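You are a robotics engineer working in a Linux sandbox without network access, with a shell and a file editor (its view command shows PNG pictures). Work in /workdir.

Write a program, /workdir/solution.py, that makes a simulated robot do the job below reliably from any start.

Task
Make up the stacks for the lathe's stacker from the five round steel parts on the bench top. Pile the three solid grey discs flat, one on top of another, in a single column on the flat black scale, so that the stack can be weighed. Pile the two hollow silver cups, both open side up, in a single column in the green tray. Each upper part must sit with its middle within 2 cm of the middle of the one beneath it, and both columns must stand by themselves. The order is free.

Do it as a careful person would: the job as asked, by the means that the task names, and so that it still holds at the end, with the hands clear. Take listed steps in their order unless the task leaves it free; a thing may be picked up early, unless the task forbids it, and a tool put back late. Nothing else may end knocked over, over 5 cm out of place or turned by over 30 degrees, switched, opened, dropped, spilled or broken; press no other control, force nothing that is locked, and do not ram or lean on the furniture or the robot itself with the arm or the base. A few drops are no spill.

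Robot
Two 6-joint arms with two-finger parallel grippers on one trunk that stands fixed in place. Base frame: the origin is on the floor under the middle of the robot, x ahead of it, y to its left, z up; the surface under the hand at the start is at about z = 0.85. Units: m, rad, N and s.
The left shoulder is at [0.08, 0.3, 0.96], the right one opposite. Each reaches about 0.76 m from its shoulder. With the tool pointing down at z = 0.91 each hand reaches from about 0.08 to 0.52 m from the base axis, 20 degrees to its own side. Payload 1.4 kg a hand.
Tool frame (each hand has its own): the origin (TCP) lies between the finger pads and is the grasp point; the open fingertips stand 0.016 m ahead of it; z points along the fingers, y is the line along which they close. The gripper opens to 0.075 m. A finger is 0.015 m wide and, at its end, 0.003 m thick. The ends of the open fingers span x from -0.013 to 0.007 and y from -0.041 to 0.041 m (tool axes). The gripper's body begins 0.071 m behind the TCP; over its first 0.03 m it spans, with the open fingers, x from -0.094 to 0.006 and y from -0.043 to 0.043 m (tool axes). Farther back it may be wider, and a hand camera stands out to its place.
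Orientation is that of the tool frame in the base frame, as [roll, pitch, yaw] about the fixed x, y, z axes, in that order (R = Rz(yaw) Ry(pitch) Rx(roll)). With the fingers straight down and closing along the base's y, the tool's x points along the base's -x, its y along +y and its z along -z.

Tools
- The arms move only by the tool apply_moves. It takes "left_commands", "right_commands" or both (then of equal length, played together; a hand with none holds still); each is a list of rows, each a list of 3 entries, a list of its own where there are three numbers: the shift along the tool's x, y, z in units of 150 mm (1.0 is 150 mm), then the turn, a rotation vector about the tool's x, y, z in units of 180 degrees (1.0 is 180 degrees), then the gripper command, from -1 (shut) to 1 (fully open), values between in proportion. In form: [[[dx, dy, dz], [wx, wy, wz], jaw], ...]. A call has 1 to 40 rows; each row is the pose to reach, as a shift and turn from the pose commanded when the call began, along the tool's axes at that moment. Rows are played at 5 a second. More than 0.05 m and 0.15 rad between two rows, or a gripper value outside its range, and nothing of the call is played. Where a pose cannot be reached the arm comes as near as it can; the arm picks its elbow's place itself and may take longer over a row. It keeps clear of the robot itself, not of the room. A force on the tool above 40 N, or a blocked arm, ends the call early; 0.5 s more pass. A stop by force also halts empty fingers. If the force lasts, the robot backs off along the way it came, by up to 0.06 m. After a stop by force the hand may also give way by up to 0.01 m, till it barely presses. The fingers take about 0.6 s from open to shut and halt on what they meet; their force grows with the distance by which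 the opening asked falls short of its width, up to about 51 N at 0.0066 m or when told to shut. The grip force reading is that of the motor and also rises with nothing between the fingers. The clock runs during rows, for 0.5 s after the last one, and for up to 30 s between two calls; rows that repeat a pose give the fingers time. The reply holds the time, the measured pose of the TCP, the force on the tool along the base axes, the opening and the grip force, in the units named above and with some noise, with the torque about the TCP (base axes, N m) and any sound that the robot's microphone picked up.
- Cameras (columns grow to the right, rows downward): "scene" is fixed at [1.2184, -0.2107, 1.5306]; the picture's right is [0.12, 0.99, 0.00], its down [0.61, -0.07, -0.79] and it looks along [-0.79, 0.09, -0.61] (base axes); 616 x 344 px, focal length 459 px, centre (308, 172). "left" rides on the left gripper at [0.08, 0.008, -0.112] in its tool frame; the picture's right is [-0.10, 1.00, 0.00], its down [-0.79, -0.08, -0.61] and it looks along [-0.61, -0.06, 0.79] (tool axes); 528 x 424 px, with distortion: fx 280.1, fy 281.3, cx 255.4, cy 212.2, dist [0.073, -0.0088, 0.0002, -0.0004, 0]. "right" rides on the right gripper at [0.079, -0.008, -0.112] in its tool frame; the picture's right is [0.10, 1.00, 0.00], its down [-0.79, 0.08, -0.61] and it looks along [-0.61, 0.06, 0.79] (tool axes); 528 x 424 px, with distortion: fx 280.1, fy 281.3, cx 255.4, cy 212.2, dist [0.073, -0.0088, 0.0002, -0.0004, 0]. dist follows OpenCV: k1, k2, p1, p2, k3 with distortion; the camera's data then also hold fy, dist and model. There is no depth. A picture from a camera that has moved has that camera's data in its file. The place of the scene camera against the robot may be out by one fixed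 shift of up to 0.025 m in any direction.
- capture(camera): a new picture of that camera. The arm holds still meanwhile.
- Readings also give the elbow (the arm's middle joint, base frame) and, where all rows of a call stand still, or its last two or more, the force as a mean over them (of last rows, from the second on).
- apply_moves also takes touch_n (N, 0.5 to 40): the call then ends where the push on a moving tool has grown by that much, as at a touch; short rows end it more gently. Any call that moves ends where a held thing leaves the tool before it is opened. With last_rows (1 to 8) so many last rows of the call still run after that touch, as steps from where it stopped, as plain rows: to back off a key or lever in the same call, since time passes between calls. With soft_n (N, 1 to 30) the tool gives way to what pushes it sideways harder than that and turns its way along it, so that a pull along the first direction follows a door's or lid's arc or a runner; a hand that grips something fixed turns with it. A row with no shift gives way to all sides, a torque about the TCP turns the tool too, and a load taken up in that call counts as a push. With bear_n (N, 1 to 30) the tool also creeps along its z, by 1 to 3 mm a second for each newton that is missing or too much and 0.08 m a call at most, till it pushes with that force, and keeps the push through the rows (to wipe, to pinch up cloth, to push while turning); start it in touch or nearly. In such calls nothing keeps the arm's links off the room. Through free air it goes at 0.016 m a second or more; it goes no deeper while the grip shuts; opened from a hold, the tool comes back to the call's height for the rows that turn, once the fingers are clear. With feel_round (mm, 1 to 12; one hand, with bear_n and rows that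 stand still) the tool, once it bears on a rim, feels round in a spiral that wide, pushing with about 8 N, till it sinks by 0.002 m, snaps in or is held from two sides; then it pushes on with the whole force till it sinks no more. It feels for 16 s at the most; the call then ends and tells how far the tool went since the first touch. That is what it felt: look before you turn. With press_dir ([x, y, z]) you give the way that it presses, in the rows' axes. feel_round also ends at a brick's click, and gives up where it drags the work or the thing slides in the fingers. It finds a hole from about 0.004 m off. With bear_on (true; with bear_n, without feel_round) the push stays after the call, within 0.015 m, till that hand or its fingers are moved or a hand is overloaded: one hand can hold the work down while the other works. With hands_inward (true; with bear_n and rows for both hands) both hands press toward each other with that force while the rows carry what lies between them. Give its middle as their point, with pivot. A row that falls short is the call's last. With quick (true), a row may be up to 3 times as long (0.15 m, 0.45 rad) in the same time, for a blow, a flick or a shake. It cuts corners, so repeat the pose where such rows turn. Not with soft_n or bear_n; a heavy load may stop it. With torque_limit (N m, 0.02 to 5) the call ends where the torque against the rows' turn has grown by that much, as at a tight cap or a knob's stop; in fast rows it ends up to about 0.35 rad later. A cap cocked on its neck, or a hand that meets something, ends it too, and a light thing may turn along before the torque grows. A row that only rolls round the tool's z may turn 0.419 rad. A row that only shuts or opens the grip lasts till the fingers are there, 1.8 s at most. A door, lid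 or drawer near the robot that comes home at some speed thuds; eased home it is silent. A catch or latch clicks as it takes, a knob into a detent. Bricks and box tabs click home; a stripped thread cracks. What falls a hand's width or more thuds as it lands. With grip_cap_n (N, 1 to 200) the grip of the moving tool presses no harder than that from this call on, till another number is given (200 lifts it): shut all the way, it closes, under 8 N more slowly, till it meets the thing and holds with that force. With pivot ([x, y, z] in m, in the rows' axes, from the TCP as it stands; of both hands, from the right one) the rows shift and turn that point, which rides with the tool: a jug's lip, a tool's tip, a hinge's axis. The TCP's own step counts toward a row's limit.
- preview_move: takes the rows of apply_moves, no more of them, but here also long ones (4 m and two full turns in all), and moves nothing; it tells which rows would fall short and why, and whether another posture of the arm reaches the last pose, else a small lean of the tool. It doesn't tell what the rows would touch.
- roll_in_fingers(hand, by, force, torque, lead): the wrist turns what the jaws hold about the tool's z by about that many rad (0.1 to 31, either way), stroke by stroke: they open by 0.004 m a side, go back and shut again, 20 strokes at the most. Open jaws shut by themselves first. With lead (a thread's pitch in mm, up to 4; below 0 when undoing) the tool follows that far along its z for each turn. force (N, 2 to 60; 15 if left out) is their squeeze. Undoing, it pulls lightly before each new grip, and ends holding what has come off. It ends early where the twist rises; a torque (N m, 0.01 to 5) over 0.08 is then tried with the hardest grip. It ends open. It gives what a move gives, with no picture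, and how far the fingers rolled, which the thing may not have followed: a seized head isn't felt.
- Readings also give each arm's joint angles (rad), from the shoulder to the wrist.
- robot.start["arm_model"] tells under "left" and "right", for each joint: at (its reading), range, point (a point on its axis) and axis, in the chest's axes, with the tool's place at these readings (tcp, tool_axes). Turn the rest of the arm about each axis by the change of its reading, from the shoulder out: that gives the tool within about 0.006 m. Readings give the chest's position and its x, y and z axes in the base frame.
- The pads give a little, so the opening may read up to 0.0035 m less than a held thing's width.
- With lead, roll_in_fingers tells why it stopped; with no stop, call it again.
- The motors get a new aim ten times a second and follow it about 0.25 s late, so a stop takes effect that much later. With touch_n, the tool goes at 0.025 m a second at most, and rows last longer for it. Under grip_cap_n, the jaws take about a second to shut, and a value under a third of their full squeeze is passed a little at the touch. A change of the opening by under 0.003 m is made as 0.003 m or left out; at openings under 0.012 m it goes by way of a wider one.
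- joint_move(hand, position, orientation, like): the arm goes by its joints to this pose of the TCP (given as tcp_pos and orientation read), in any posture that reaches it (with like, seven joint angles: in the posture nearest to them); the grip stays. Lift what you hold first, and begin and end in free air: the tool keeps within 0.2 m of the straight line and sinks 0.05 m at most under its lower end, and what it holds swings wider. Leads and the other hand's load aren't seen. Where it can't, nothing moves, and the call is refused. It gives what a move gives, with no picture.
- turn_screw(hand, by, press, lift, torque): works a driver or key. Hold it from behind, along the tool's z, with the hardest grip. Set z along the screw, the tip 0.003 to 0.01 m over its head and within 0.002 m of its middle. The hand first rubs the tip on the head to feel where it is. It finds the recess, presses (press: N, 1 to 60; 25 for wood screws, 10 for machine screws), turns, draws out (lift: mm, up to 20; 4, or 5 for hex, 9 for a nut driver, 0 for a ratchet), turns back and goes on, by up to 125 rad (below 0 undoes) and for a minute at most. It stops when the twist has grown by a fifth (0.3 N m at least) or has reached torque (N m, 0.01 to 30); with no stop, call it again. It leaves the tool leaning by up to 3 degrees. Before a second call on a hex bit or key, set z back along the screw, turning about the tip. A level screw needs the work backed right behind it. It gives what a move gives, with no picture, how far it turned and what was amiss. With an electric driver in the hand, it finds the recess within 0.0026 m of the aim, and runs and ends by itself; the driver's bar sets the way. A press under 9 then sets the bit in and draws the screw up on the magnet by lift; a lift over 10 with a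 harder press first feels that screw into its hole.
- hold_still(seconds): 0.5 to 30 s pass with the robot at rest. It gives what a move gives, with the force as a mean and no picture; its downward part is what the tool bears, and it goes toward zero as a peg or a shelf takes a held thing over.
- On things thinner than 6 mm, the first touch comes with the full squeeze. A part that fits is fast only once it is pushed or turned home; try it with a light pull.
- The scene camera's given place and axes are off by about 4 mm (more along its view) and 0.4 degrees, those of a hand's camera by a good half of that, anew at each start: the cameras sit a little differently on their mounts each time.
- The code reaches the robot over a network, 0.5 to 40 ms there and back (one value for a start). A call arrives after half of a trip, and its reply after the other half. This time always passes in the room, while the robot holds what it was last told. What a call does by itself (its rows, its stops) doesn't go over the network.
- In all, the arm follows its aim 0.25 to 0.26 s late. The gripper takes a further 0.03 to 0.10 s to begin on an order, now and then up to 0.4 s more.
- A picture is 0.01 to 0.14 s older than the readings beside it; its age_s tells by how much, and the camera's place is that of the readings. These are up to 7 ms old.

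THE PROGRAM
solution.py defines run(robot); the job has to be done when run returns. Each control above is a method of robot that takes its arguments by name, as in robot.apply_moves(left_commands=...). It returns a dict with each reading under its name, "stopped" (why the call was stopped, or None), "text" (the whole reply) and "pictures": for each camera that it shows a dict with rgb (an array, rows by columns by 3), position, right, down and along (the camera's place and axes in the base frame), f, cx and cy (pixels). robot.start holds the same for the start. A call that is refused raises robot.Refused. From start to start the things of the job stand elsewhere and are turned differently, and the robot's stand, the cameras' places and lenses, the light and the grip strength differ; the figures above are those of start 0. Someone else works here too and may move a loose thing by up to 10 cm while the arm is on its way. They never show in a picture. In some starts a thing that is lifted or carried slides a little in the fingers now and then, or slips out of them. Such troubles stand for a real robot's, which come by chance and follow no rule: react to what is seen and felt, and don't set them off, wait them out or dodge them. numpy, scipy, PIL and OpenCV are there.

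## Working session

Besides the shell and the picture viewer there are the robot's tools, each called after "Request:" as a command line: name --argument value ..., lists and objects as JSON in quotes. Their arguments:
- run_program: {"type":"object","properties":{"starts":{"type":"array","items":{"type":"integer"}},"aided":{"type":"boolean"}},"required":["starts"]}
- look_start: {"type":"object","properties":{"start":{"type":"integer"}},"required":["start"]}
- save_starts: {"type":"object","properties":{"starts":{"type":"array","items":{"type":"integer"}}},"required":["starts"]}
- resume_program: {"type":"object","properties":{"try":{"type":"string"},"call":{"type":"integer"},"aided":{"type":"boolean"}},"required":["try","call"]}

Start 0 reads:
time: 0.0
left_tcp_pos: [0.3084, 0.3007, 0.885]
left_orientation: [-3.136, 0.012, -3.14]
left_ft_force: [0.1, -0.6, 1.0]
left_ft_torque: [-0.01, 0.0, -0.03]
left_opening: 0.075
left_grip_force: 0.1
left_joint angles: [-0.005, 0.136, 0.0, 2.063, 0.93, 1.566, -0.003]
left_elbow: [0.1161, 0.2998, 1.2221]
right_tcp_pos: [0.3943, -0.3025, 0.8844]
right_orientation: [-3.136, -0.012, 3.141]
right_ft_force: [-0.4, -0.6, -0.3]
right_ft_torque: [0.01, -0.04, 0.0]
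right_opening: 0.075
right_grip_force: 0.0
right_joint angles: [-0.005, 0.469, 0.0, 1.628, 1.056, 1.576, -0.003]
right_elbow: [0.1989, -0.3007, 1.1949]
chest position: [0.0002, -0.0001, 0.9601]
chest axes: [[1.0, 0.0, 0.0], [0.0, 1.0, 0.0], [0.0, 0.0, 1.0]]
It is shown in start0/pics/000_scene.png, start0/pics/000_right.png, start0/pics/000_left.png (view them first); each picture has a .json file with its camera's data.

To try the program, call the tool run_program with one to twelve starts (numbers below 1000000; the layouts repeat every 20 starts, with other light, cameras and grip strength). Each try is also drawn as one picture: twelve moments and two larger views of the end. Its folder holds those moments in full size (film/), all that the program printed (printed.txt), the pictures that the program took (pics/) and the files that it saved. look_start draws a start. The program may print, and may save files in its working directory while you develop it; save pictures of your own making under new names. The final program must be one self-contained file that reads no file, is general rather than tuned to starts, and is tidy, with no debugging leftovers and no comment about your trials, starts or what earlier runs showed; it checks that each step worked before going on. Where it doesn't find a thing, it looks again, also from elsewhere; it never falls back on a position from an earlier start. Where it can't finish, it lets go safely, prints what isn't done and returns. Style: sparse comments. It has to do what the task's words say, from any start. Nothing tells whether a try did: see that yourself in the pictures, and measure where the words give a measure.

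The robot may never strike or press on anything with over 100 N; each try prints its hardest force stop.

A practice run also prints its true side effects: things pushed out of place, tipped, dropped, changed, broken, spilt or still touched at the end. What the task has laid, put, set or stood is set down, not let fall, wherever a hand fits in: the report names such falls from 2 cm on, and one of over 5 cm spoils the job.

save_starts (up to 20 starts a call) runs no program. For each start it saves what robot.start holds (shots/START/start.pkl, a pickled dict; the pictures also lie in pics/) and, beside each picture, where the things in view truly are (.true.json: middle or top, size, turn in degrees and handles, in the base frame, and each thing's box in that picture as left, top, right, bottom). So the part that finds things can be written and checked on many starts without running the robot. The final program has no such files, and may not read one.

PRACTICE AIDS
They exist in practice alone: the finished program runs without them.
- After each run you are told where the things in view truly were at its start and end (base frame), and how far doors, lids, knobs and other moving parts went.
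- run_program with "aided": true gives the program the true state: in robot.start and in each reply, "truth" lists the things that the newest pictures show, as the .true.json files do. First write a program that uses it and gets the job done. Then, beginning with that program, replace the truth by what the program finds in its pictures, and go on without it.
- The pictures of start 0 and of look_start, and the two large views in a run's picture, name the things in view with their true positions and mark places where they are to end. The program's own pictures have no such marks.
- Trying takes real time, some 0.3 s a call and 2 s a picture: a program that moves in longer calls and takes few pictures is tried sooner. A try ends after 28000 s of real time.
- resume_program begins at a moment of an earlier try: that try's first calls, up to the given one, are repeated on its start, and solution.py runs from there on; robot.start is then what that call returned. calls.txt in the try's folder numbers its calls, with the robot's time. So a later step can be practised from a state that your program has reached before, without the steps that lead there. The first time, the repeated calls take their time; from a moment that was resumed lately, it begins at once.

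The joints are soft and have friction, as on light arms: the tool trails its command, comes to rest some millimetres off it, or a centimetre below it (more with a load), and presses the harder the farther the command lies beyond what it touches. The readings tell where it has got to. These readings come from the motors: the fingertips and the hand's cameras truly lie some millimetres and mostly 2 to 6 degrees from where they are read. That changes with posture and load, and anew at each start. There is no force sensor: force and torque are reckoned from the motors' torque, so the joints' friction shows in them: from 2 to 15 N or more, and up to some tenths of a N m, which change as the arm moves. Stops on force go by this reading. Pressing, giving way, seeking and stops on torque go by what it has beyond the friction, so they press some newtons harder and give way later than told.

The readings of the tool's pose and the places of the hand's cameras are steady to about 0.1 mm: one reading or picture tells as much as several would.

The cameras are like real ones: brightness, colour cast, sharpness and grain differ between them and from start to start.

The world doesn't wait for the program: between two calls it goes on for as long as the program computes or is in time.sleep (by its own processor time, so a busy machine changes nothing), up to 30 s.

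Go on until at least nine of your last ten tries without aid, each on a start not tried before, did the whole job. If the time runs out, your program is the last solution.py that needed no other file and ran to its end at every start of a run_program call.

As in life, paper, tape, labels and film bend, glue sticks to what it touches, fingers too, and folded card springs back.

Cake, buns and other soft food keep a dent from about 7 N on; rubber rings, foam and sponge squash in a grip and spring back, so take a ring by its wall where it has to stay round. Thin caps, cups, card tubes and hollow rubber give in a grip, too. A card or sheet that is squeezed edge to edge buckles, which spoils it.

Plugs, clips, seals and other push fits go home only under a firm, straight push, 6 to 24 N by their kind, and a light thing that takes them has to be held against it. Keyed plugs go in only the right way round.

```bash
cd /workdir; ls -laR . | head -50; cat start0/pics/*.json
```

```text
.:
total 16
drwxr-xr-x  4 agent agent 4096 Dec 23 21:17 .
drwxr-xr-x 22 root  root  4096 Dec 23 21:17 ..
drwxr-xr-x  2 agent agent 4096 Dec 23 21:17 pics
drwxr-xr-x  3 agent agent 4096 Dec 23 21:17 start0

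./pics:
total 8
drwxr-xr-x 2 agent agent 4096 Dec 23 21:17 .
drwxr-xr-x 4 agent agent 4096 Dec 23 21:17 ..

./start0:
total 12
drwxr-xr-x 3 agent agent 4096 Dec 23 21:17 .
drwxr-xr-x 4 agent agent 4096 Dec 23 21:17 ..
drwxr-xr-x 2 agent agent 4096 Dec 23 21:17 pics

./start0/pics:
total 952
drwxr-xr-x 2 agent agent   4096 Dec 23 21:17 .
drwxr-xr-x 3 agent agent   4096 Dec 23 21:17 ..
-rw-r--r-- 1 agent agent    278 Jan  1  1970 000_left.json
-rw-r--r-- 1 agent agent 282315 Jan  1  1970 000_left.png
-rw-r--r-- 1 agent agent    277 Jan  1  1970 000_right.json
-rw-r--r-- 1 agent agent 335244 Jan  1  1970 000_right.png
-rw-r--r-- 1 agent agent    197 Jan  1  1970 000_scene.json
-rw-r--r-- 1 agent agent 333439 Jan  1  1970 000_scene.png
{"position": [0.2272, 0.3094, 0.9956], "right": [0.0967, 0.9953, -0.0037], "down": [0.7791, -0.0734, 0.6225], "along": [0.6194, -0.0631, -0.7825], "f": 280.1, "cx": 255.4, "cy": 212.2, "fy": 281.3, "dist": [0.073, -0.0088, 0.0002, -0.0004, 0], "model": "radial", "age_s": 0.026}{"position": [0.3166, -0.3096, 0.9974], "right": [-0.0973, 0.9953, -0.0028], "down": [0.7946, 0.0794, 0.602], "along": [0.5994, 0.0564, -0.7985], "f": 280.1, "cx": 255.4, "cy": 212.2, "fy": 281.3, "dist": [0.073, -0.0088, 0.0002, -0.0004, 0], "model": "radial", "age_s": 0.051}{"position": [1.2184, -0.2107, 1.5306], "right": [0.1151, 0.9934, 0.0], "down": [0.6083, -0.0705, -0.7906], "along": [-0.7854, 0.091, -0.6123], "f": 458.9, "cx": 308.0, "cy": 172.0, "age_s": 0.077}
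```

View /workdir/start0/pics/000_scene.png

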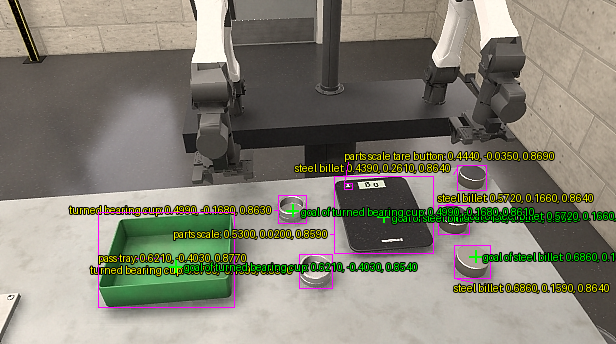

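View /workdir/start0/pics/000_right.png

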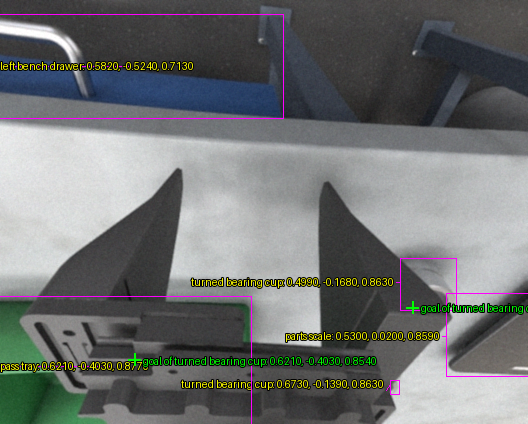

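View /workdir/start0/pics/000_left.png

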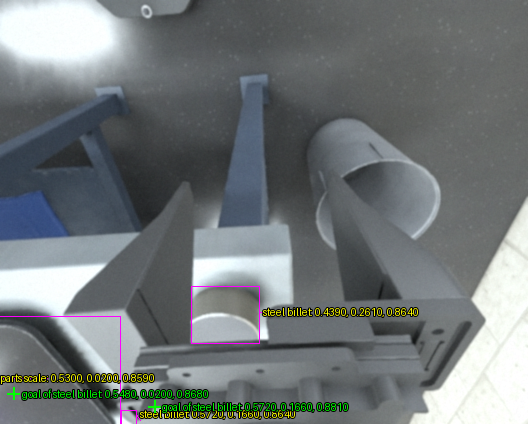

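Request:
save_starts --starts '[0,1,2,3,4,5,6,7,8,9,10,11,12,13,14,15,16,17,18,19]'

```text
shots/0: start.pkl, pics/000_scene.true.json, pics/000_right.true.json, pics/000_left.true.json
start 1: the simulator could not run this start; take another
shots/2: start.pkl, pics/000_scene.true.json, pics/000_right.true.json, pics/000_left.true.json
shots/3: start.pkl, pics/000_scene.true.json, pics/000_right.true.json, pics/000_left.true.json
shots/4: start.pkl, pics/000_scene.true.json, pics/000_right.true.json, pics/000_left.true.json
shots/5: start.pkl, pics/000_scene.true.json, pics/000_right.true.json, pics/000_left.true.json
shots/6: start.pkl, pics/000_scene.true.json, pics/000_right.true.json, pics/000_left.true.json
shots/7: start.pkl, pics/000_scene.true.json, pics/000_right.true.json, pics/000_left.true.json
shots/8: start.pkl, pics/000_scene.true.json, pics/000_right.true.json, pics/000_left.true.json
shots/9: start.pkl, pics/000_scene.true.json, pics/000_right.true.json, pics/000_left.true.json
shots/10: start.pkl, pics/000_scene.true.json, pics/000_right.true.json, pics/000_left.true.json
shots/11: start.pkl, pics/000_scene.true.json, pics/000_right.true.json, pics/000_left.true.json
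shots/12: start.pkl, pics/000_scene.true.json, pics/000_right.true.json, pics/000_left.true.json
shots/13: start.pkl, pics/000_scene.true.json, pics/000_right.true.json, pics/000_left.true.json
shots/14: start.pkl, pics/000_scene.true.json, pics/000_right.true.json, pics/000_left.true.json
shots/15: start.pkl, pics/000_scene.true.json, pics/000_right.true.json, pics/000_left.true.json
shots/16: start.pkl, pics/000_scene.true.json, pics/000_right.true.json, pics/000_left.true.json
shots/17: start.pkl, pics/000_scene.true.json, pics/000_right.true.json, pics/000_left.true.json
shots/18: start.pkl, pics/000_scene.true.json, pics/000_right.true.json, pics/000_left.true.json
shots/19: start.pkl, pics/000_scene.true.json, pics/000_right.true.json, pics/000_left.true.json
```

```bash
cd /workdir; ls -R shots | head -40; cat shots/0/pics/*scene.true.json; nproc; free -g; python3 -c "import cv2,scipy,numpy;print(cv2.__version__,scipy.__version__,numpy.__version__)"; pip list 2>/dev/null
```

```text
shots:
0
10
11
12
13
14
15
16
17
18
19
2
3
4
5
6
7
8
9

shots/0:
pics
start.pkl

shots/0/pics:
000_left.json
000_left.png
000_left.true.json
000_right.json
000_right.png
000_right.true.json
000_scene.json
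000_scene.png
000_scene.true.json

shots/10:
pics
start.pkl

{"time_s": 0.0, "things": [{"name": "steel billet", "centre": [0.572, 0.166, 0.864], "size": [0.06, 0.06, 0.028], "yaw": -173.0, "tilt": 0, "foot_top_z": [0.85, 0.878], "box": [438, 205, 469, 234]}, {"name": "parts scale pan", "top": [0.548, 0.02, 0.868], "size": [0.146, 0.14], "yaw": -90.0}, {"name": "steel billet", "centre": [0.686, 0.159, 0.864], "size": [0.06, 0.06, 0.028], "yaw": -104.0, "tilt": 0, "foot_top_z": [0.85, 0.878], "box": [454, 245, 490, 278]}, {"name": "steel billet", "centre": [0.439, 0.261, 0.864], "size": [0.06, 0.06, 0.028], "yaw": -125.0, "tilt": 0, "foot_top_z": [0.85, 0.878], "box": [457, 165, 486, 190]}, {"name": "turned bearing cup", "centre": [0.499, -0.168, 0.863], "size": [0.06, 0.06, 0.027], "yaw": 110.0, "tilt": 0, "foot_top_z": [0.85, 0.877], "box": [278, 195, 306, 223]}, {"name": "pass tray", "top": [0.621, -0.403, 0.854], "size": [0.214, 0.164], "yaw": -91.0}, {"name": "turned bearing cup", "centre": [0.673, -0.139, 0.863], "size": [0.06, 0.06, 0.027], "yaw": 62.0, "tilt": 0, "foot_top_z": [0.85, 0.877], "box": [299, 254, 332, 288]}, {"name": "pass tray", "centre": [0.621, -0.403, 0.877], "size": [0.22, 0.17, 0.055], "yaw": -91.0, "tilt": 0, "foot_top_z": [0.85, 0.905], "box": [98, 212, 234, 307]}, {"name": "parts scale tare button", "centre": [0.444, -0.035, 0.869], "handles": [[0.444, -0.035, 0.871]], "moves": "slides", "axis": [0.0, 0.0, -1.0], "now": -0.0, "shut_open": [0.0, 0.002], "box": [344, 183, 352, 189]}, {"name": "left bench drawer", "centre": [0.582, -0.524, 0.713], "handles": [[0.362, -0.524, 0.745]], "moves": "slides", "axis": [-1.0, 0.0, 0.0], "now": 0.0, "shut_open": [0.0, 0.38]}, {"name": "parts scale", "centre": [0.53, 0.02, 0.859], "size": [0.17, 0.22, 0.018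], "yaw": -90.0, "tilt": 0, "foot_top_z": [0.85, 0.868], "box": [334, 176, 433, 253]}]}2
               total        used        free      shared  buff/cache   available
Mem:               3           0           3           0           0           3
Swap:              0           0           0
4.12.0 1.16.1 2.3.5
```

```bash
cd /workdir; cat > /tmp/a.py <<'E'
import json,glob,pickle,numpy as np,cv2
for s in range(20):
    try: T=json.load(open(f'shots/{s}/pics/000_scene.true.json'))['things']
    except: continue
    d=pickle.load(open(f'shots/{s}/start.pkl','rb'))
    print('---',s,d['left_tcp_pos'],d['right_tcp_pos'],d['chest position'],d['pictures']['scene']['position'],d['pictures']['scene']['rgb'].shape,d['pictures']['scene']['f'])
    for t in sorted(T,key=lambda t:t['name']):
        if 'drawer' in t['name']: continue
        print('  ',t['name'],t.get('centre',t.get('top')),t.get('size'),t.get('yaw'),t.get('tilt'),t.get('foot_top_z'))
d=pickle.load(open(f'shots/0/start.pkl','rb'))
for k,v in d.items():
    if k!='pictures': print(k,v)
print({k:v for k,v in d['pictures']['left'].items() if k!='rgb'})
E
python3 /tmp/a.py
```

```text
--- 0 [0.3084, 0.3007, 0.885] [0.3943, -0.3025, 0.8844] [0.0002, -0.0001, 0.9601] [ 1.2184 -0.2107  1.5306] (344, 616, 3) 458.9
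   parts scale [0.53, 0.02, 0.859] [0.17, 0.22, 0.018] -90.0 0 [0.85, 0.868]
   parts scale pan [0.548, 0.02, 0.868] [0.146, 0.14] -90.0 None None
   parts scale tare button [0.444, -0.035, 0.869] None None None None
   pass tray [0.621, -0.403, 0.854] [0.214, 0.164] -91.0 None None
   pass tray [0.621, -0.403, 0.877] [0.22, 0.17, 0.055] -91.0 0 [0.85, 0.905]
   steel billet [0.572, 0.166, 0.864] [0.06, 0.06, 0.028] -173.0 0 [0.85, 0.878]
   steel billet [0.686, 0.159, 0.864] [0.06, 0.06, 0.028] -104.0 0 [0.85, 0.878]
   steel billet [0.439, 0.261, 0.864] [0.06, 0.06, 0.028] -125.0 0 [0.85, 0.878]
   turned bearing cup [0.499, -0.168, 0.863] [0.06, 0.06, 0.027] 110.0 0 [0.85, 0.877]
   turned bearing cup [0.673, -0.139, 0.863] [0.06, 0.06, 0.027] 62.0 0 [0.85, 0.877]
--- 2 [0.3046, 0.3005, 0.8847] [0.3978, -0.3029, 0.8845] [0.0, -0.0002, 0.96] [ 1.0951 -0.3554  1.587 ] (344, 616, 3) 320.4
   parts scale [0.53, 0.02, 0.859] [0.17, 0.22, 0.018] -90.0 0 [0.85, 0.868]
   parts scale pan [0.548, 0.02, 0.868] [0.146, 0.14] -90.0 None None
   pass tray [0.645, -0.313, 0.854] [0.214, 0.164] 0.0 None None
   pass tray [0.645, -0.313, 0.877] [0.22, 0.17, 0.055] 0.0 0 [0.85, 0.905]
   steel billet [0.408, 0.165, 0.864] [0.06, 0.06, 0.028] 88.0 0 [0.85, 0.878]
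   steel billet [0.647, 0.277, 0.864] [0.06, 0.06, 0.028] 55.0 0 [0.85, 0.878]
   steel billet [0.412, 0.262, 0.864] [0.06, 0.06, 0.028] -117.0 0 [0.85, 0.878]
   turned bearing cup [0.461, -0.14, 0.863] [0.06, 0.06, 0.027] 31.0 0 [0.85, 0.877]
   turned bearing cup [0.596, -0.139, 0.863] [0.06, 0.06, 0.027] -157.0 0 [0.85, 0.877]
--- 3 [0.3062, 0.3015, 0.8848] [0.3085, -0.3006, 0.8852] [0.0002, 0.0001, 0.9601] [1.2357 0.1686 1.5055] (344, 616, 3) 472.6
   parts scale [0.53, 0.12, 0.859] [0.17, 0.22, 0.018] -90.0 0 [0.85, 0.868]
   parts scale pan [0.548, 0.12, 0.868] [0.146, 0.14] -90.0 None None
   parts scale tare button [0.444, 0.065, 0.869] None None None None
   pass tray [0.531, -0.401, 0.854] [0.214, 0.164] -55.0 None None
   pass tray [0.531, -0.401, 0.877] [0.22, 0.17, 0.055] -55.0 0 [0.85, 0.905]
   steel billet [0.439, 0.274, 0.864] [0.06, 0.06, 0.028] -20.0 0 [0.85, 0.878]
   steel billet [0.636, 0.329, 0.864] [0.06, 0.06, 0.028] 169.0 0 [0.85, 0.878]
   steel billet [0.479, 0.365, 0.864] [0.06, 0.06, 0.028] 64.0 0 [0.85, 0.878]
   turned bearing cup [0.498, -0.028, 0.863] [0.06, 0.06, 0.027] 165.0 0 [0.85, 0.877]
   turned bearing cup [0.532, -0.142, 0.863] [0.06, 0.06, 0.027] -56.0 0 [0.85, 0.877]
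--- 4 [0.2241, 0.6099, 0.8865] [0.3976, -0.2976, 0.8839] [0.0001, -0.0, 0.9598] [ 0.9979 -0.1358  1.7618] (344, 616, 3) 439.9
   parts scale pan [0.498, 0.22, 0.868] [0.146, 0.14] -90.0 None None
   pass tray [0.439, -0.301, 0.854] [0.214, 0.164] 174.0 None None
   pass tray [0.439, -0.301, 0.877] [0.22, 0.17, 0.055] 174.0 0 [0.85, 0.905]
   steel billet [0.486, 0.425, 0.864] [0.06, 0.06, 0.028] -104.0 0 [0.85, 0.878]
   steel billet [0.596, 0.354, 0.864] [0.06, 0.06, 0.028] -97.0 0 [0.85, 0.878]
   steel billet [0.573, 0.48, 0.864] [0.06, 0.06, 0.028] 92.0 0 [0.85, 0.878]
   turned bearing cup [0.447, -0.018, 0.863] [0.06, 0.06, 0.027] 154.0 0 [0.85, 0.877]
   turned bearing cup [0.6, -0.038, 0.863] [0.06, 0.06, 0.027] -91.0 0 [0.85, 0.877]
--- 5 [0.3986, 0.2992, 0.8863] [0.3063, -0.2994, 0.8844] [-0.0, 0.0, 0.96] [ 1.1898 -0.1236  1.5794] (344, 616, 3) 464.7
   parts scale [0.53, 0.02, 0.859] [0.17, 0.22, 0.018] -90.0 0 [0.85, 0.868]
   parts scale pan [0.548, 0.02, 0.868] [0.146, 0.14] -90.0 None None
   parts scale tare button [0.444, -0.035, 0.869] None None None None
   pass tray [0.482, -0.426, 0.854] [0.214, 0.164] -35.0 None None
   pass tray [0.482, -0.426, 0.877] [0.22, 0.17, 0.055] -35.0 0 [0.85, 0.905]
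   steel billet [0.425, 0.2, 0.864] [0.06, 0.06, 0.028] -21.0 0 [0.85, 0.878]
   steel billet [0.714, 0.144, 0.864] [0.06, 0.06, 0.028] -130.0 0 [0.85, 0.878]
   steel billet [0.546, 0.29, 0.864] [0.06, 0.06, 0.028] -136.0 0 [0.85, 0.878]
   turned bearing cup [0.438, -0.125, 0.863] [0.06, 0.06, 0.027] 133.0 0 [0.85, 0.877]
   turned bearing cup [0.638, -0.241, 0.863] [0.06, 0.06, 0.027] 90.0 0 [0.85, 0.877]
--- 6 [0.306, 0.2977, 0.8851] [0.3971, -0.3025, 0.8843] [0.0001, -0.0002, 0.9599] [ 1.1805 -0.1667  1.6515] (344, 616, 3) 410.3
   parts scale [0.53, 0.07, 0.859] [0.17, 0.22, 0.018] -90.0 0 [0.85, 0.868]
   parts scale pan [0.548, 0.07, 0.868] [0.146, 0.14] -90.0 None None
   pass tray [0.602, -0.376, 0.854] [0.214, 0.164] 139.0 None None
   pass tray [0.602, -0.376, 0.877] [0.22, 0.17, 0.055] 139.0 0 [0.85, 0.905]
   steel billet [0.417, 0.238, 0.864] [0.06, 0.06, 0.028] -171.0 0 [0.85, 0.878]
   steel billet [0.641, 0.309, 0.864] [0.06, 0.06, 0.028] -149.0 0 [0.85, 0.878]
   steel billet [0.497, 0.341, 0.864] [0.06, 0.06, 0.028] 98.0 0 [0.85, 0.878]
   turned bearing cup [0.434, -0.128, 0.863] [0.06, 0.06, 0.027] -27.0 0 [0.85, 0.877]
   turned bearing cup [0.604, -0.089, 0.863] [0.06, 0.06, 0.027] 60.0 0 [0.85, 0.877]
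--- 7 [0.3975, 0.2981, 0.8848] [0.3939, -0.2997, 0.8842] [0.0001, -0.0, 0.9601] [ 1.0124 -0.2649  1.7681] (344, 616, 3) 428.1
   parts scale [0.53, 0.02, 0.859] [0.17, 0.22, 0.018] -90.0 0 [0.85, 0.868]
   parts scale pan [0.548, 0.02, 0.868] [0.146, 0.14] -90.0 None None
   parts scale tare button [0.444, -0.035, 0.869] None None None None
   pass tray [0.489, -0.518, 0.854] [0.214, 0.164] 173.0 None None
   pass tray [0.489, -0.518, 0.877] [0.22, 0.17, 0.055] 173.0 0 [0.85, 0.905]
   steel billet [0.477, 0.169, 0.864] [0.06, 0.06, 0.028] 89.0 0 [0.85, 0.878]
   steel billet [0.662, 0.159, 0.864] [0.06, 0.06, 0.028] 76.0 0 [0.85, 0.878]
   steel billet [0.611, 0.281, 0.864] [0.06, 0.06, 0.028] -68.0 0 [0.85, 0.878]
   turned bearing cup [0.511, -0.136, 0.863] [0.06, 0.06, 0.027] 37.0 0 [0.85, 0.877]
   turned bearing cup [0.693, -0.206, 0.863] [0.06, 0.06, 0.027] 95.0 0 [0.85, 0.877]
--- 8 [0.3972, 0.2997, 0.8842] [0.399, -0.302, 0.8844] [-0.0, -0.0001, 0.96] [1.0909 0.1518 1.7351] (344, 616, 3) 472.6
   parts scale [0.53, 0.02, 0.859] [0.17, 0.22, 0.018] -90.0 0 [0.85, 0.868]
   parts scale pan [0.548, 0.02, 0.868] [0.146, 0.14] -90.0 None None
   parts scale tare button [0.444, -0.035, 0.869] None None None None
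   pass tray [0.627, -0.476, 0.854] [0.214, 0.164] 30.0 None None
   pass tray [0.627, -0.476, 0.877] [0.22, 0.17, 0.055] 30.0 0 [0.85, 0.905]
   steel billet [0.497, 0.172, 0.864] [0.06, 0.06, 0.028] -73.0 0 [0.85, 0.878]
   steel billet [0.599, 0.181, 0.864] [0.06, 0.06, 0.028] -43.0 0 [0.85, 0.878]
   steel billet [0.46, 0.282, 0.864] [0.06, 0.06, 0.028] -40.0 0 [0.85, 0.878]
   turned bearing cup [0.478, -0.259, 0.863] [0.06, 0.06, 0.027] 140.0 0 [0.85, 0.877]
   turned bearing cup [0.587, -0.149, 0.863] [0.06, 0.06, 0.027] 133.0 0 [0.85, 0.877]
--- 9 [0.2753, 0.5808, 0.8886] [0.3984, -0.3027, 0.8847] [0.0001, -0.0002, 0.9601] [ 1.175  -0.3429  1.7035] (344, 616, 3) 366.5
   parts scale [0.53, 0.12, 0.859] [0.17, 0.22, 0.018] -90.0 0 [0.85, 0.868]
   parts scale pan [0.548, 0.12, 0.868] [0.146, 0.14] -90.0 None None
   pass tray [0.596, -0.407, 0.854] [0.214, 0.164] 32.0 None None
   pass tray [0.596, -0.407, 0.877] [0.22, 0.17, 0.055] 32.0 0 [0.85, 0.905]
   steel billet [0.415, 0.273, 0.864] [0.06, 0.06, 0.028] 142.0 0 [0.85, 0.878]
   steel billet [0.548, 0.273, 0.864] [0.06, 0.06, 0.028] 42.0 0 [0.85, 0.878]
   steel billet [0.506, 0.39, 0.864] [0.06, 0.06, 0.028] 106.0 0 [0.85, 0.878]
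   turned bearing cup [0.473, -0.126, 0.863] [0.06, 0.06, 0.027] 180.0 0 [0.85, 0.877]
   turned bearing cup [0.627, -0.052, 0.863] [0.06, 0.06, 0.027] 53.0 0 [0.85, 0.877]
--- 10 [0.3977, 0.2985, 0.8852] [0.3063, -0.298, 0.8843] [-0.0, -0.0, 0.96] [ 0.4385 -0.7494  1.6669] (344, 616, 3) 301.3
   parts scale [0.53, 0.02, 0.859] [0.17, 0.22, 0.018] -90.0 0 [0.85, 0.868]
   parts scale pan [0.548, 0.02, 0.868] [0.146, 0.14] -90.0 None None
   pass tray [0.496, -0.441, 0.854] [0.214, 0.164] -14.0 None None
   pass tray [0.496, -0.441, 0.877] [0.22, 0.17, 0.055] -14.0 0 [0.85, 0.905]
   steel billet [0.44, 0.29, 0.864] [0.06, 0.06, 0.028] 162.0 0 [0.85, 0.878]
   steel billet [0.699, 0.204, 0.864] [0.06, 0.06, 0.028] 154.0 0 [0.85, 0.878]
   steel billet [0.527, 0.186, 0.864] [0.06, 0.06, 0.028] 64.0 0 [0.85, 0.878]
   turned bearing cup [0.477, -0.167, 0.863] [0.06, 0.06, 0.027] 94.0 0 [0.85, 0.877]
   turned bearing cup [0.656, -0.129, 0.863] [0.06, 0.06, 0.027] -94.0 0 [0.85, 0.877]
--- 11 [0.3976, 0.3001, 0.8848] [0.306, -0.3003, 0.8841] [0.0001, 0.0001, 0.9597] [0.9834 0.3736 1.6185] (344, 616, 3) 389.1
   parts scale [0.53, 0.12, 0.859] [0.17, 0.22, 0.018] -90.0 0 [0.85, 0.868]
   parts scale pan [0.548, 0.12, 0.868] [0.146, 0.14] -90.0 None None
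   parts scale tare button [0.444, 0.065, 0.869] None None None None
   pass tray [0.481, -0.294, 0.854] [0.214, 0.164] 161.0 None None
   pass tray [0.481, -0.294, 0.877] [0.22, 0.17, 0.055] 161.0 0 [0.85, 0.905]
   steel billet [0.568, 0.289, 0.864] [0.06, 0.06, 0.028] 49.0 0 [0.85, 0.878]
   steel billet [0.669, 0.289, 0.864] [0.06, 0.06, 0.028] -105.0 0 [0.85, 0.878]
   steel billet [0.448, 0.368, 0.864] [0.06, 0.06, 0.028] -127.0 0 [0.85, 0.878]
   turned bearing cup [0.42, -0.043, 0.863] [0.06, 0.06, 0.027] 83.0 0 [0.85, 0.877]
   turned bearing cup [0.566, -0.084, 0.863] [0.06, 0.06, 0.027] 86.0 0 [0.85, 0.877]
--- 12 [0.302, 0.3, 0.8867] [0.3978, -0.3003, 0.8843] [-0.0, 0.0001, 0.9599] [ 1.2105 -0.2423  1.6087] (344, 616, 3) 395.1
   parts scale [0.53, 0.12, 0.859] [0.17, 0.22, 0.018] -90.0 0 [0.85, 0.868]
   parts scale pan [0.548, 0.12, 0.868] [0.146, 0.14] -90.0 None None
   parts scale tare button [0.444, 0.065, 0.869] None None None None
   pass tray [0.588, -0.403, 0.854] [0.214, 0.164] 49.0 None None
   pass tray [0.588, -0.403, 0.877] [0.22, 0.17, 0.055] 49.0 0 [0.85, 0.905]
   steel billet [0.495, 0.264, 0.864] [0.06, 0.06, 0.028] 175.0 0 [0.85, 0.878]
   steel billet [0.65, 0.342, 0.864] [0.06, 0.06, 0.028] 0.0 0 [0.85, 0.878]
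   steel billet [0.421, 0.346, 0.864] [0.06, 0.06, 0.028] -92.0 0 [0.85, 0.878]
   turned bearing cup [0.434, -0.02, 0.863] [0.06, 0.06, 0.027] 13.0 0 [0.85, 0.877]
   turned bearing cup [0.685, -0.167, 0.863] [0.06, 0.06, 0.027] -46.0 0 [0.85, 0.877]
--- 13 [0.397, 0.3007, 0.885] [0.3057, -0.2998, 0.8841] [0.0001, 0.0, 0.96] [0.9511 0.6941 2.0182] (344, 616, 3) 472.6
   parts scale [0.53, 0.17, 0.859] [0.17, 0.22, 0.018] -90.0 0 [0.85, 0.868]
   parts scale pan [0.548, 0.17, 0.868] [0.146, 0.14] -90.0 None None
   parts scale tare button [0.444, 0.115, 0.869] None None None None
   pass tray [0.555, -0.328, 0.854] [0.214, 0.164] -154.0 None None
   pass tray [0.555, -0.328, 0.877] [0.22, 0.17, 0.055] -154.0 0 [0.85, 0.905]
   steel billet [0.42, 0.412, 0.864] [0.06, 0.06, 0.028] 17.0 0 [0.85, 0.878]
   steel billet [0.63, 0.432, 0.864] [0.06, 0.06, 0.028] -101.0 0 [0.85, 0.878]
   steel billet [0.539, 0.352, 0.864] [0.06, 0.06, 0.028] -36.0 0 [0.85, 0.878]
   turned bearing cup [0.487, -0.022, 0.863] [0.06, 0.06, 0.027] 6.0 0 [0.85, 0.877]
   turned bearing cup [0.583, -0.065, 0.863] [0.06, 0.06, 0.027] -2.0 0 [0.85, 0.877]
--- 14 [0.2654, 0.5871, 0.8868] [0.3087, -0.3006, 0.8853] [-0.0, 0.0001, 0.9601] [1.0003 0.6252 1.6348] (344, 616, 3) 472.6
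   parts scale pan [0.548, 0.12, 0.868] [0.146, 0.14] -90.0 None None
   parts scale tare button [0.444, 0.065, 0.869] None None None None
   pass tray [0.512, -0.328, 0.854] [0.214, 0.164] 144.0 None None
   pass tray [0.512, -0.328, 0.877] [0.22, 0.17, 0.055] 144.0 0 [0.85, 0.905]
   steel billet [0.414, 0.309, 0.864] [0.06, 0.06, 0.028] -125.0 0 [0.85, 0.878]
   steel billet [0.695, 0.255, 0.864] [0.06, 0.06, 0.028] -6.0 0 [0.85, 0.878]
   steel billet [0.537, 0.379, 0.864] [0.06, 0.06, 0.028] 45.0 0 [0.85, 0.878]
   turned bearing cup [0.503, -0.021, 0.863] [0.06, 0.06, 0.027] -67.0 0 [0.85, 0.877]
   turned bearing cup [0.631, -0.047, 0.863] [0.06, 0.06, 0.027] 110.0 0 [0.85, 0.877]
--- 15 [0.3979, 0.3013, 0.8851] [0.3051, -0.3, 0.8837] [-0.0001, 0.0001, 0.96] [ 1.3081 -0.5105  1.8169] (344, 616, 3) 472.6
   parts scale [0.48, 0.07, 0.859] [0.17, 0.22, 0.018] -90.0 0 [0.85, 0.868]
   parts scale pan [0.498, 0.07, 0.868] [0.146, 0.14] -90.0 None None
   pass tray [0.534, -0.372, 0.854] [0.214, 0.164] -160.0 None None
   pass tray [0.534, -0.372, 0.877] [0.22, 0.17, 0.055] -160.0 0 [0.85, 0.905]
   steel billet [0.378, 0.209, 0.864] [0.06, 0.06, 0.028] -115.0 0 [0.85, 0.878]
   steel billet [0.498, 0.211, 0.864] [0.06, 0.06, 0.028] -69.0 0 [0.85, 0.878]
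   steel billet [0.521, 0.303, 0.864] [0.06, 0.06, 0.028] -160.0 0 [0.85, 0.878]
   turned bearing cup [0.373, -0.147, 0.863] [0.06, 0.06, 0.027] 121.0 0 [0.85, 0.877]
   turned bearing cup [0.631, -0.079, 0.863] [0.06, 0.06, 0.027] 73.0 0 [0.85, 0.877]
--- 16 [0.3979, 0.3019, 0.8854] [0.308, -0.3015, 0.8847] [0.0001, -0.0001, 0.9601] [ 0.6486 -0.7329  1.6083] (344, 616, 3) 310.8
   parts scale [0.48, 0.07, 0.859] [0.17, 0.22, 0.018] -90.0 0 [0.85, 0.868]
   parts scale pan [0.498, 0.07, 0.868] [0.146, 0.14] -90.0 None None
   pass tray [0.552, -0.321, 0.854] [0.214, 0.164] 32.0 None None
   pass tray [0.552, -0.321, 0.877] [0.22, 0.17, 0.055] 32.0 0 [0.85, 0.905]
   steel billet [0.511, 0.223, 0.864] [0.06, 0.06, 0.028] -125.0 0 [0.85, 0.878]
   steel billet [0.651, 0.173, 0.864] [0.06, 0.06, 0.028] -57.0 0 [0.85, 0.878]
   steel billet [0.488, 0.338, 0.864] [0.06, 0.06, 0.028] -82.0 0 [0.85, 0.878]
   turned bearing cup [0.363, -0.07, 0.863] [0.06, 0.06, 0.027] 15.0 0 [0.85, 0.877]
   turned bearing cup [0.632, -0.133, 0.863] [0.06, 0.06, 0.027] 105.0 0 [0.85, 0.877]
--- 17 [0.3081, 0.3022, 0.885] [0.3973, -0.3026, 0.8843] [0.0001, -0.0001, 0.96] [0.6469 0.6122 1.7545] (344, 616, 3) 388.9
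   parts scale [0.53, 0.12, 0.859] [0.17, 0.22, 0.018] -90.0 0 [0.85, 0.868]
   parts scale pan [0.548, 0.12, 0.868] [0.146, 0.14] -90.0 None None
   parts scale tare button [0.444, 0.065, 0.869] None None None None
   pass tray [0.654, -0.353, 0.854] [0.214, 0.164] -161.0 None None
   pass tray [0.654, -0.353, 0.877] [0.22, 0.17, 0.055] -161.0 0 [0.85, 0.905]
   steel billet [0.434, 0.262, 0.864] [0.06, 0.06, 0.028] 90.0 0 [0.85, 0.878]
   steel billet [0.623, 0.293, 0.864] [0.06, 0.06, 0.028] 116.0 0 [0.85, 0.878]
   steel billet [0.487, 0.39, 0.864] [0.06, 0.06, 0.028] 148.0 0 [0.85, 0.878]
   turned bearing cup [0.544, -0.178, 0.863] [0.06, 0.06, 0.027] -117.0 0 [0.85, 0.877]
   turned bearing cup [0.474, -0.047, 0.863] [0.06, 0.06, 0.027] 164.0 0 [0.85, 0.877]
--- 18 [0.3971, 0.3025, 0.8857] [0.3073, -0.3029, 0.8849] [-0.0, -0.0, 0.96] [ 0.6152 -0.5648  1.6784] (344, 616, 3) 311.6
   parts scale [0.48, 0.07, 0.859] [0.17, 0.22, 0.018] -90.0 0 [0.85, 0.868]
   parts scale pan [0.498, 0.07, 0.868] [0.146, 0.14] -90.0 None None
   pass tray [0.491, -0.314, 0.854] [0.214, 0.164] 90.0 None None
   pass tray [0.491, -0.314, 0.877] [0.22, 0.17, 0.055] 90.0 0 [0.85, 0.905]
   steel billet [0.455, 0.228, 0.864] [0.06, 0.06, 0.028] -180.0 0 [0.85, 0.878]
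   steel billet [0.605, 0.235, 0.864] [0.06, 0.06, 0.028] -155.0 0 [0.85, 0.878]
   steel billet [0.615, 0.335, 0.864] [0.06, 0.06, 0.028] -98.0 0 [0.85, 0.878]
   turned bearing cup [0.442, -0.147, 0.863] [0.06, 0.06, 0.027] 34.0 0 [0.85, 0.877]
   turned bearing cup [0.547, -0.151, 0.863] [0.06, 0.06, 0.027] -173.0 0 [0.85, 0.877]
--- 19 [0.3981, 0.3023, 0.8857] [0.398, -0.3029, 0.8846] [0.0, 0.0, 0.96] [1.2463 0.0223 1.503 ] (344, 616, 3) 472.6
   parts scale [0.53, 0.07, 0.859] [0.17, 0.22, 0.018] -90.0 0 [0.85, 0.868]
   parts scale pan [0.548, 0.07, 0.868] [0.146, 0.14] -90.0 None None
   parts scale tare button [0.444, 0.015, 0.869] None None None None
   pass tray [0.531, -0.41, 0.854] [0.214, 0.164] -103.0 None None
   pass tray [0.531, -0.41, 0.877] [0.22, 0.17, 0.055] -103.0 0 [0.85, 0.905]
   steel billet [0.417, 0.212, 0.864] [0.06, 0.06, 0.028] -140.0 0 [0.85, 0.878]
   steel billet [0.699, 0.19, 0.864] [0.06, 0.06, 0.028] 61.0 0 [0.85, 0.878]
   steel billet [0.465, 0.33, 0.864] [0.06, 0.06, 0.028] -56.0 0 [0.85, 0.878]
   turned bearing cup [0.473, -0.179, 0.863] [0.06, 0.06, 0.027] -165.0 0 [0.85, 0.877]
   turned bearing cup [0.625, -0.161, 0.863] [0.06, 0.06, 0.027] -102.0 0 [0.85, 0.877]
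stopped None
text time: 0.0
left_tcp_pos: [0.3084, 0.3007, 0.885]
left_orientation: [-3.136, 0.012, -3.14]
left_ft_force: [0.1, -0.6, 1.0]
left_ft_torque: [-0.01, 0.0, -0.03]
left_opening: 0.075
left_grip_force: 0.1
left_joint angles: [-0.005, 0.136, 0.0, 2.063, 0.93, 1.566, -0.003]
left_elbow: [0.1161, 0.2998, 1.2221]
right_tcp_pos: [0.3943, -0.3025, 0.8844]
right_orientation: [-3.136, -0.012, 3.141]
right_ft_force: [-0.4, -0.6, -0.3]
right_ft_torque: [0.01, -0.04, 0.0]
right_opening: 0.075
right_grip_force: 0.0
right_joint angles: [-0.005, 0.469, 0.0, 1.628, 1.056, 1.576, -0.003]
right_elbow: [0.1989, -0.3007, 1.1949]
chest position: [0.0002, -0.0001, 0.9601]
chest axes: [[1.0, 0.0, 0.0], [0.0, 1.0, 0.0], [0.0, 0.0, 1.0]]
time 0.0
left_tcp_pos [0.3084, 0.3007, 0.885]
left_orientation [-3.136, 0.012, -3.14]
left_ft_force [0.1, -0.6, 1.0]
left_ft_torque [-0.01, 0.0, -0.03]
left_opening 0.075
left_grip_force 0.1
left_joint angles [-0.005, 0.136, 0.0, 2.063, 0.93, 1.566, -0.003]
left_elbow [0.1161, 0.2998, 1.2221]
right_tcp_pos [0.3943, -0.3025, 0.8844]
right_orientation [-3.136, -0.012, 3.141]
right_ft_force [-0.4, -0.6, -0.3]
right_ft_torque [0.01, -0.04, 0.0]
right_opening 0.075
right_grip_force 0.0
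right_joint angles [-0.005, 0.469, 0.0, 1.628, 1.056, 1.576, -0.003]
right_elbow [0.1989, -0.3007, 1.1949]
chest position [0.0002, -0.0001, 0.9601]
chest axes [[1.0, 0.0, 0.0], [0.0, 1.0, 0.0], [0.0, 0.0, 1.0]]
arm_model {'left': {'at': [-0.00524, 0.13683, 0.0, 2.0628, 0.92956, 1.56556, -0.00419], 'range': [[-2.58309, 3.01942], [-1.53589, 2.05949], [0.0, 0.0], [0.03491, 3.05433], [-1.53589, 1.53589], [0.03491, 3.10669], [-2.05949, 2.05949]], 'point': [[0.06, 0.3, -0.0409], [0.08, 0.3001, 0.0], [0.08, 0.3001, 0.0], [0.116, 0.3003, 0.2615], [0.3494, 0.3015, 0.1659], [0.3898, 0.3017, 0.0924], [0.3508, 0.3013, 0.0566]], 'axis': [[0.0, 0.0, -1.0], [-0.0052, 1.0, 0.0], [0.0, 0.0, 0.0], [-0.0052, 1.0, 0.0], [-0.0052, 1.0, 0.0], [0.9999, 0.0052, 0.0123], [-0.0123, 0.0052, 0.9999]], 'slides': [False, False, False, False, False, False, False], 'tcp': [0.3084, 0.3006, -0.0749], 'tool_axes': [[-0.9999, -0.001, -0.0123], [-0.001, 1.0, -0.0052], [0.0123, -0.0052, -0.9999]]}, 'right': {'at': [-0.00454, 0.46897, 0.0, 1.62892, 1.05645, 1.57533, -0.00419], 'range': [[-2.58309, 3.01942], [-1.53589, 2.05949], [0.0, 0.0], [0.03491, 3.05433], [-1.53589, 1.53589], [0.03491, 3.10669], [-2.05949, 2.05949]], 'point': [[0.06, -0.3, -0.0409], [0.08, -0.3001, 0.0], [0.08, -0.3001, 0.0], [0.1993, -0.3006, 0.2355], [0.4412, -0.3017, 0.1641], [0.4798, -0.3019, 0.0896], [0.4399, -0.3019, 0.0548]], 'axis': [[0.0, 0.0, 1.0], [0.0045, 1.0, 0.0], [0.0, 0.0, 0.0], [0.0045, 1.0, 0.0], [0.0045, 1.0, 0.0], [-0.9999, 0.0045, 0.0127], [-0.0127, -0.0046, -0.9999]], 'slides': [False, False, False, False, False, False, False], 'tcp': [0.3942, -0.3025, -0.0756], 'tool_axes': [[-0.9999, 0.0003, 0.0127], [0.0002, 1.0, -0.0046], [-0.0127, -0.0046, -0.9999]]}}
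{'position': array([0.2272, 0.3094, 0.9956]), 'right': array([ 0.0967,  0.9953, -0.0037]), 'down': array([ 0.7791, -0.0734,  0.6225]), 'along': array([ 0.6194, -0.0631, -0.7825]), 'f': 280.1, 'cx': 255.4, 'cy': 212.2, 'fy': 281.3, 'dist': array([ 0.073 , -0.0088,  0.0002, -0.0004,  0.    ]), 'model': 'radial', 'age_s': 0.026}
```

```bash
cd /workdir; mkdir -p v; cat > /tmp/b.py <<'E'
import pickle,numpy as np,cv2
ims=[]
for s in range(20):
    try: d=pickle.load(open(f'shots/{s}/start.pkl','rb'))
    except: continue
    im=d['pictures']['scene']['rgb'][:,:,::-1].copy()
    cv2.putText(im,str(s),(5,20),0,0.7,(0,0,255),2)
    ims.append(cv2.resize(im,(616,344)))
while len(ims)%9: ims.append(ims[0]*0)
for k in range(0,len(ims),9):
    cv2.imwrite(f'v/sc{k//9}.png',np.vstack([np.hstack(ims[k+i*3:k+i*3+3]) for i in range(3)]))
E
python3 /tmp/b.py
```

```text
(no output)
```

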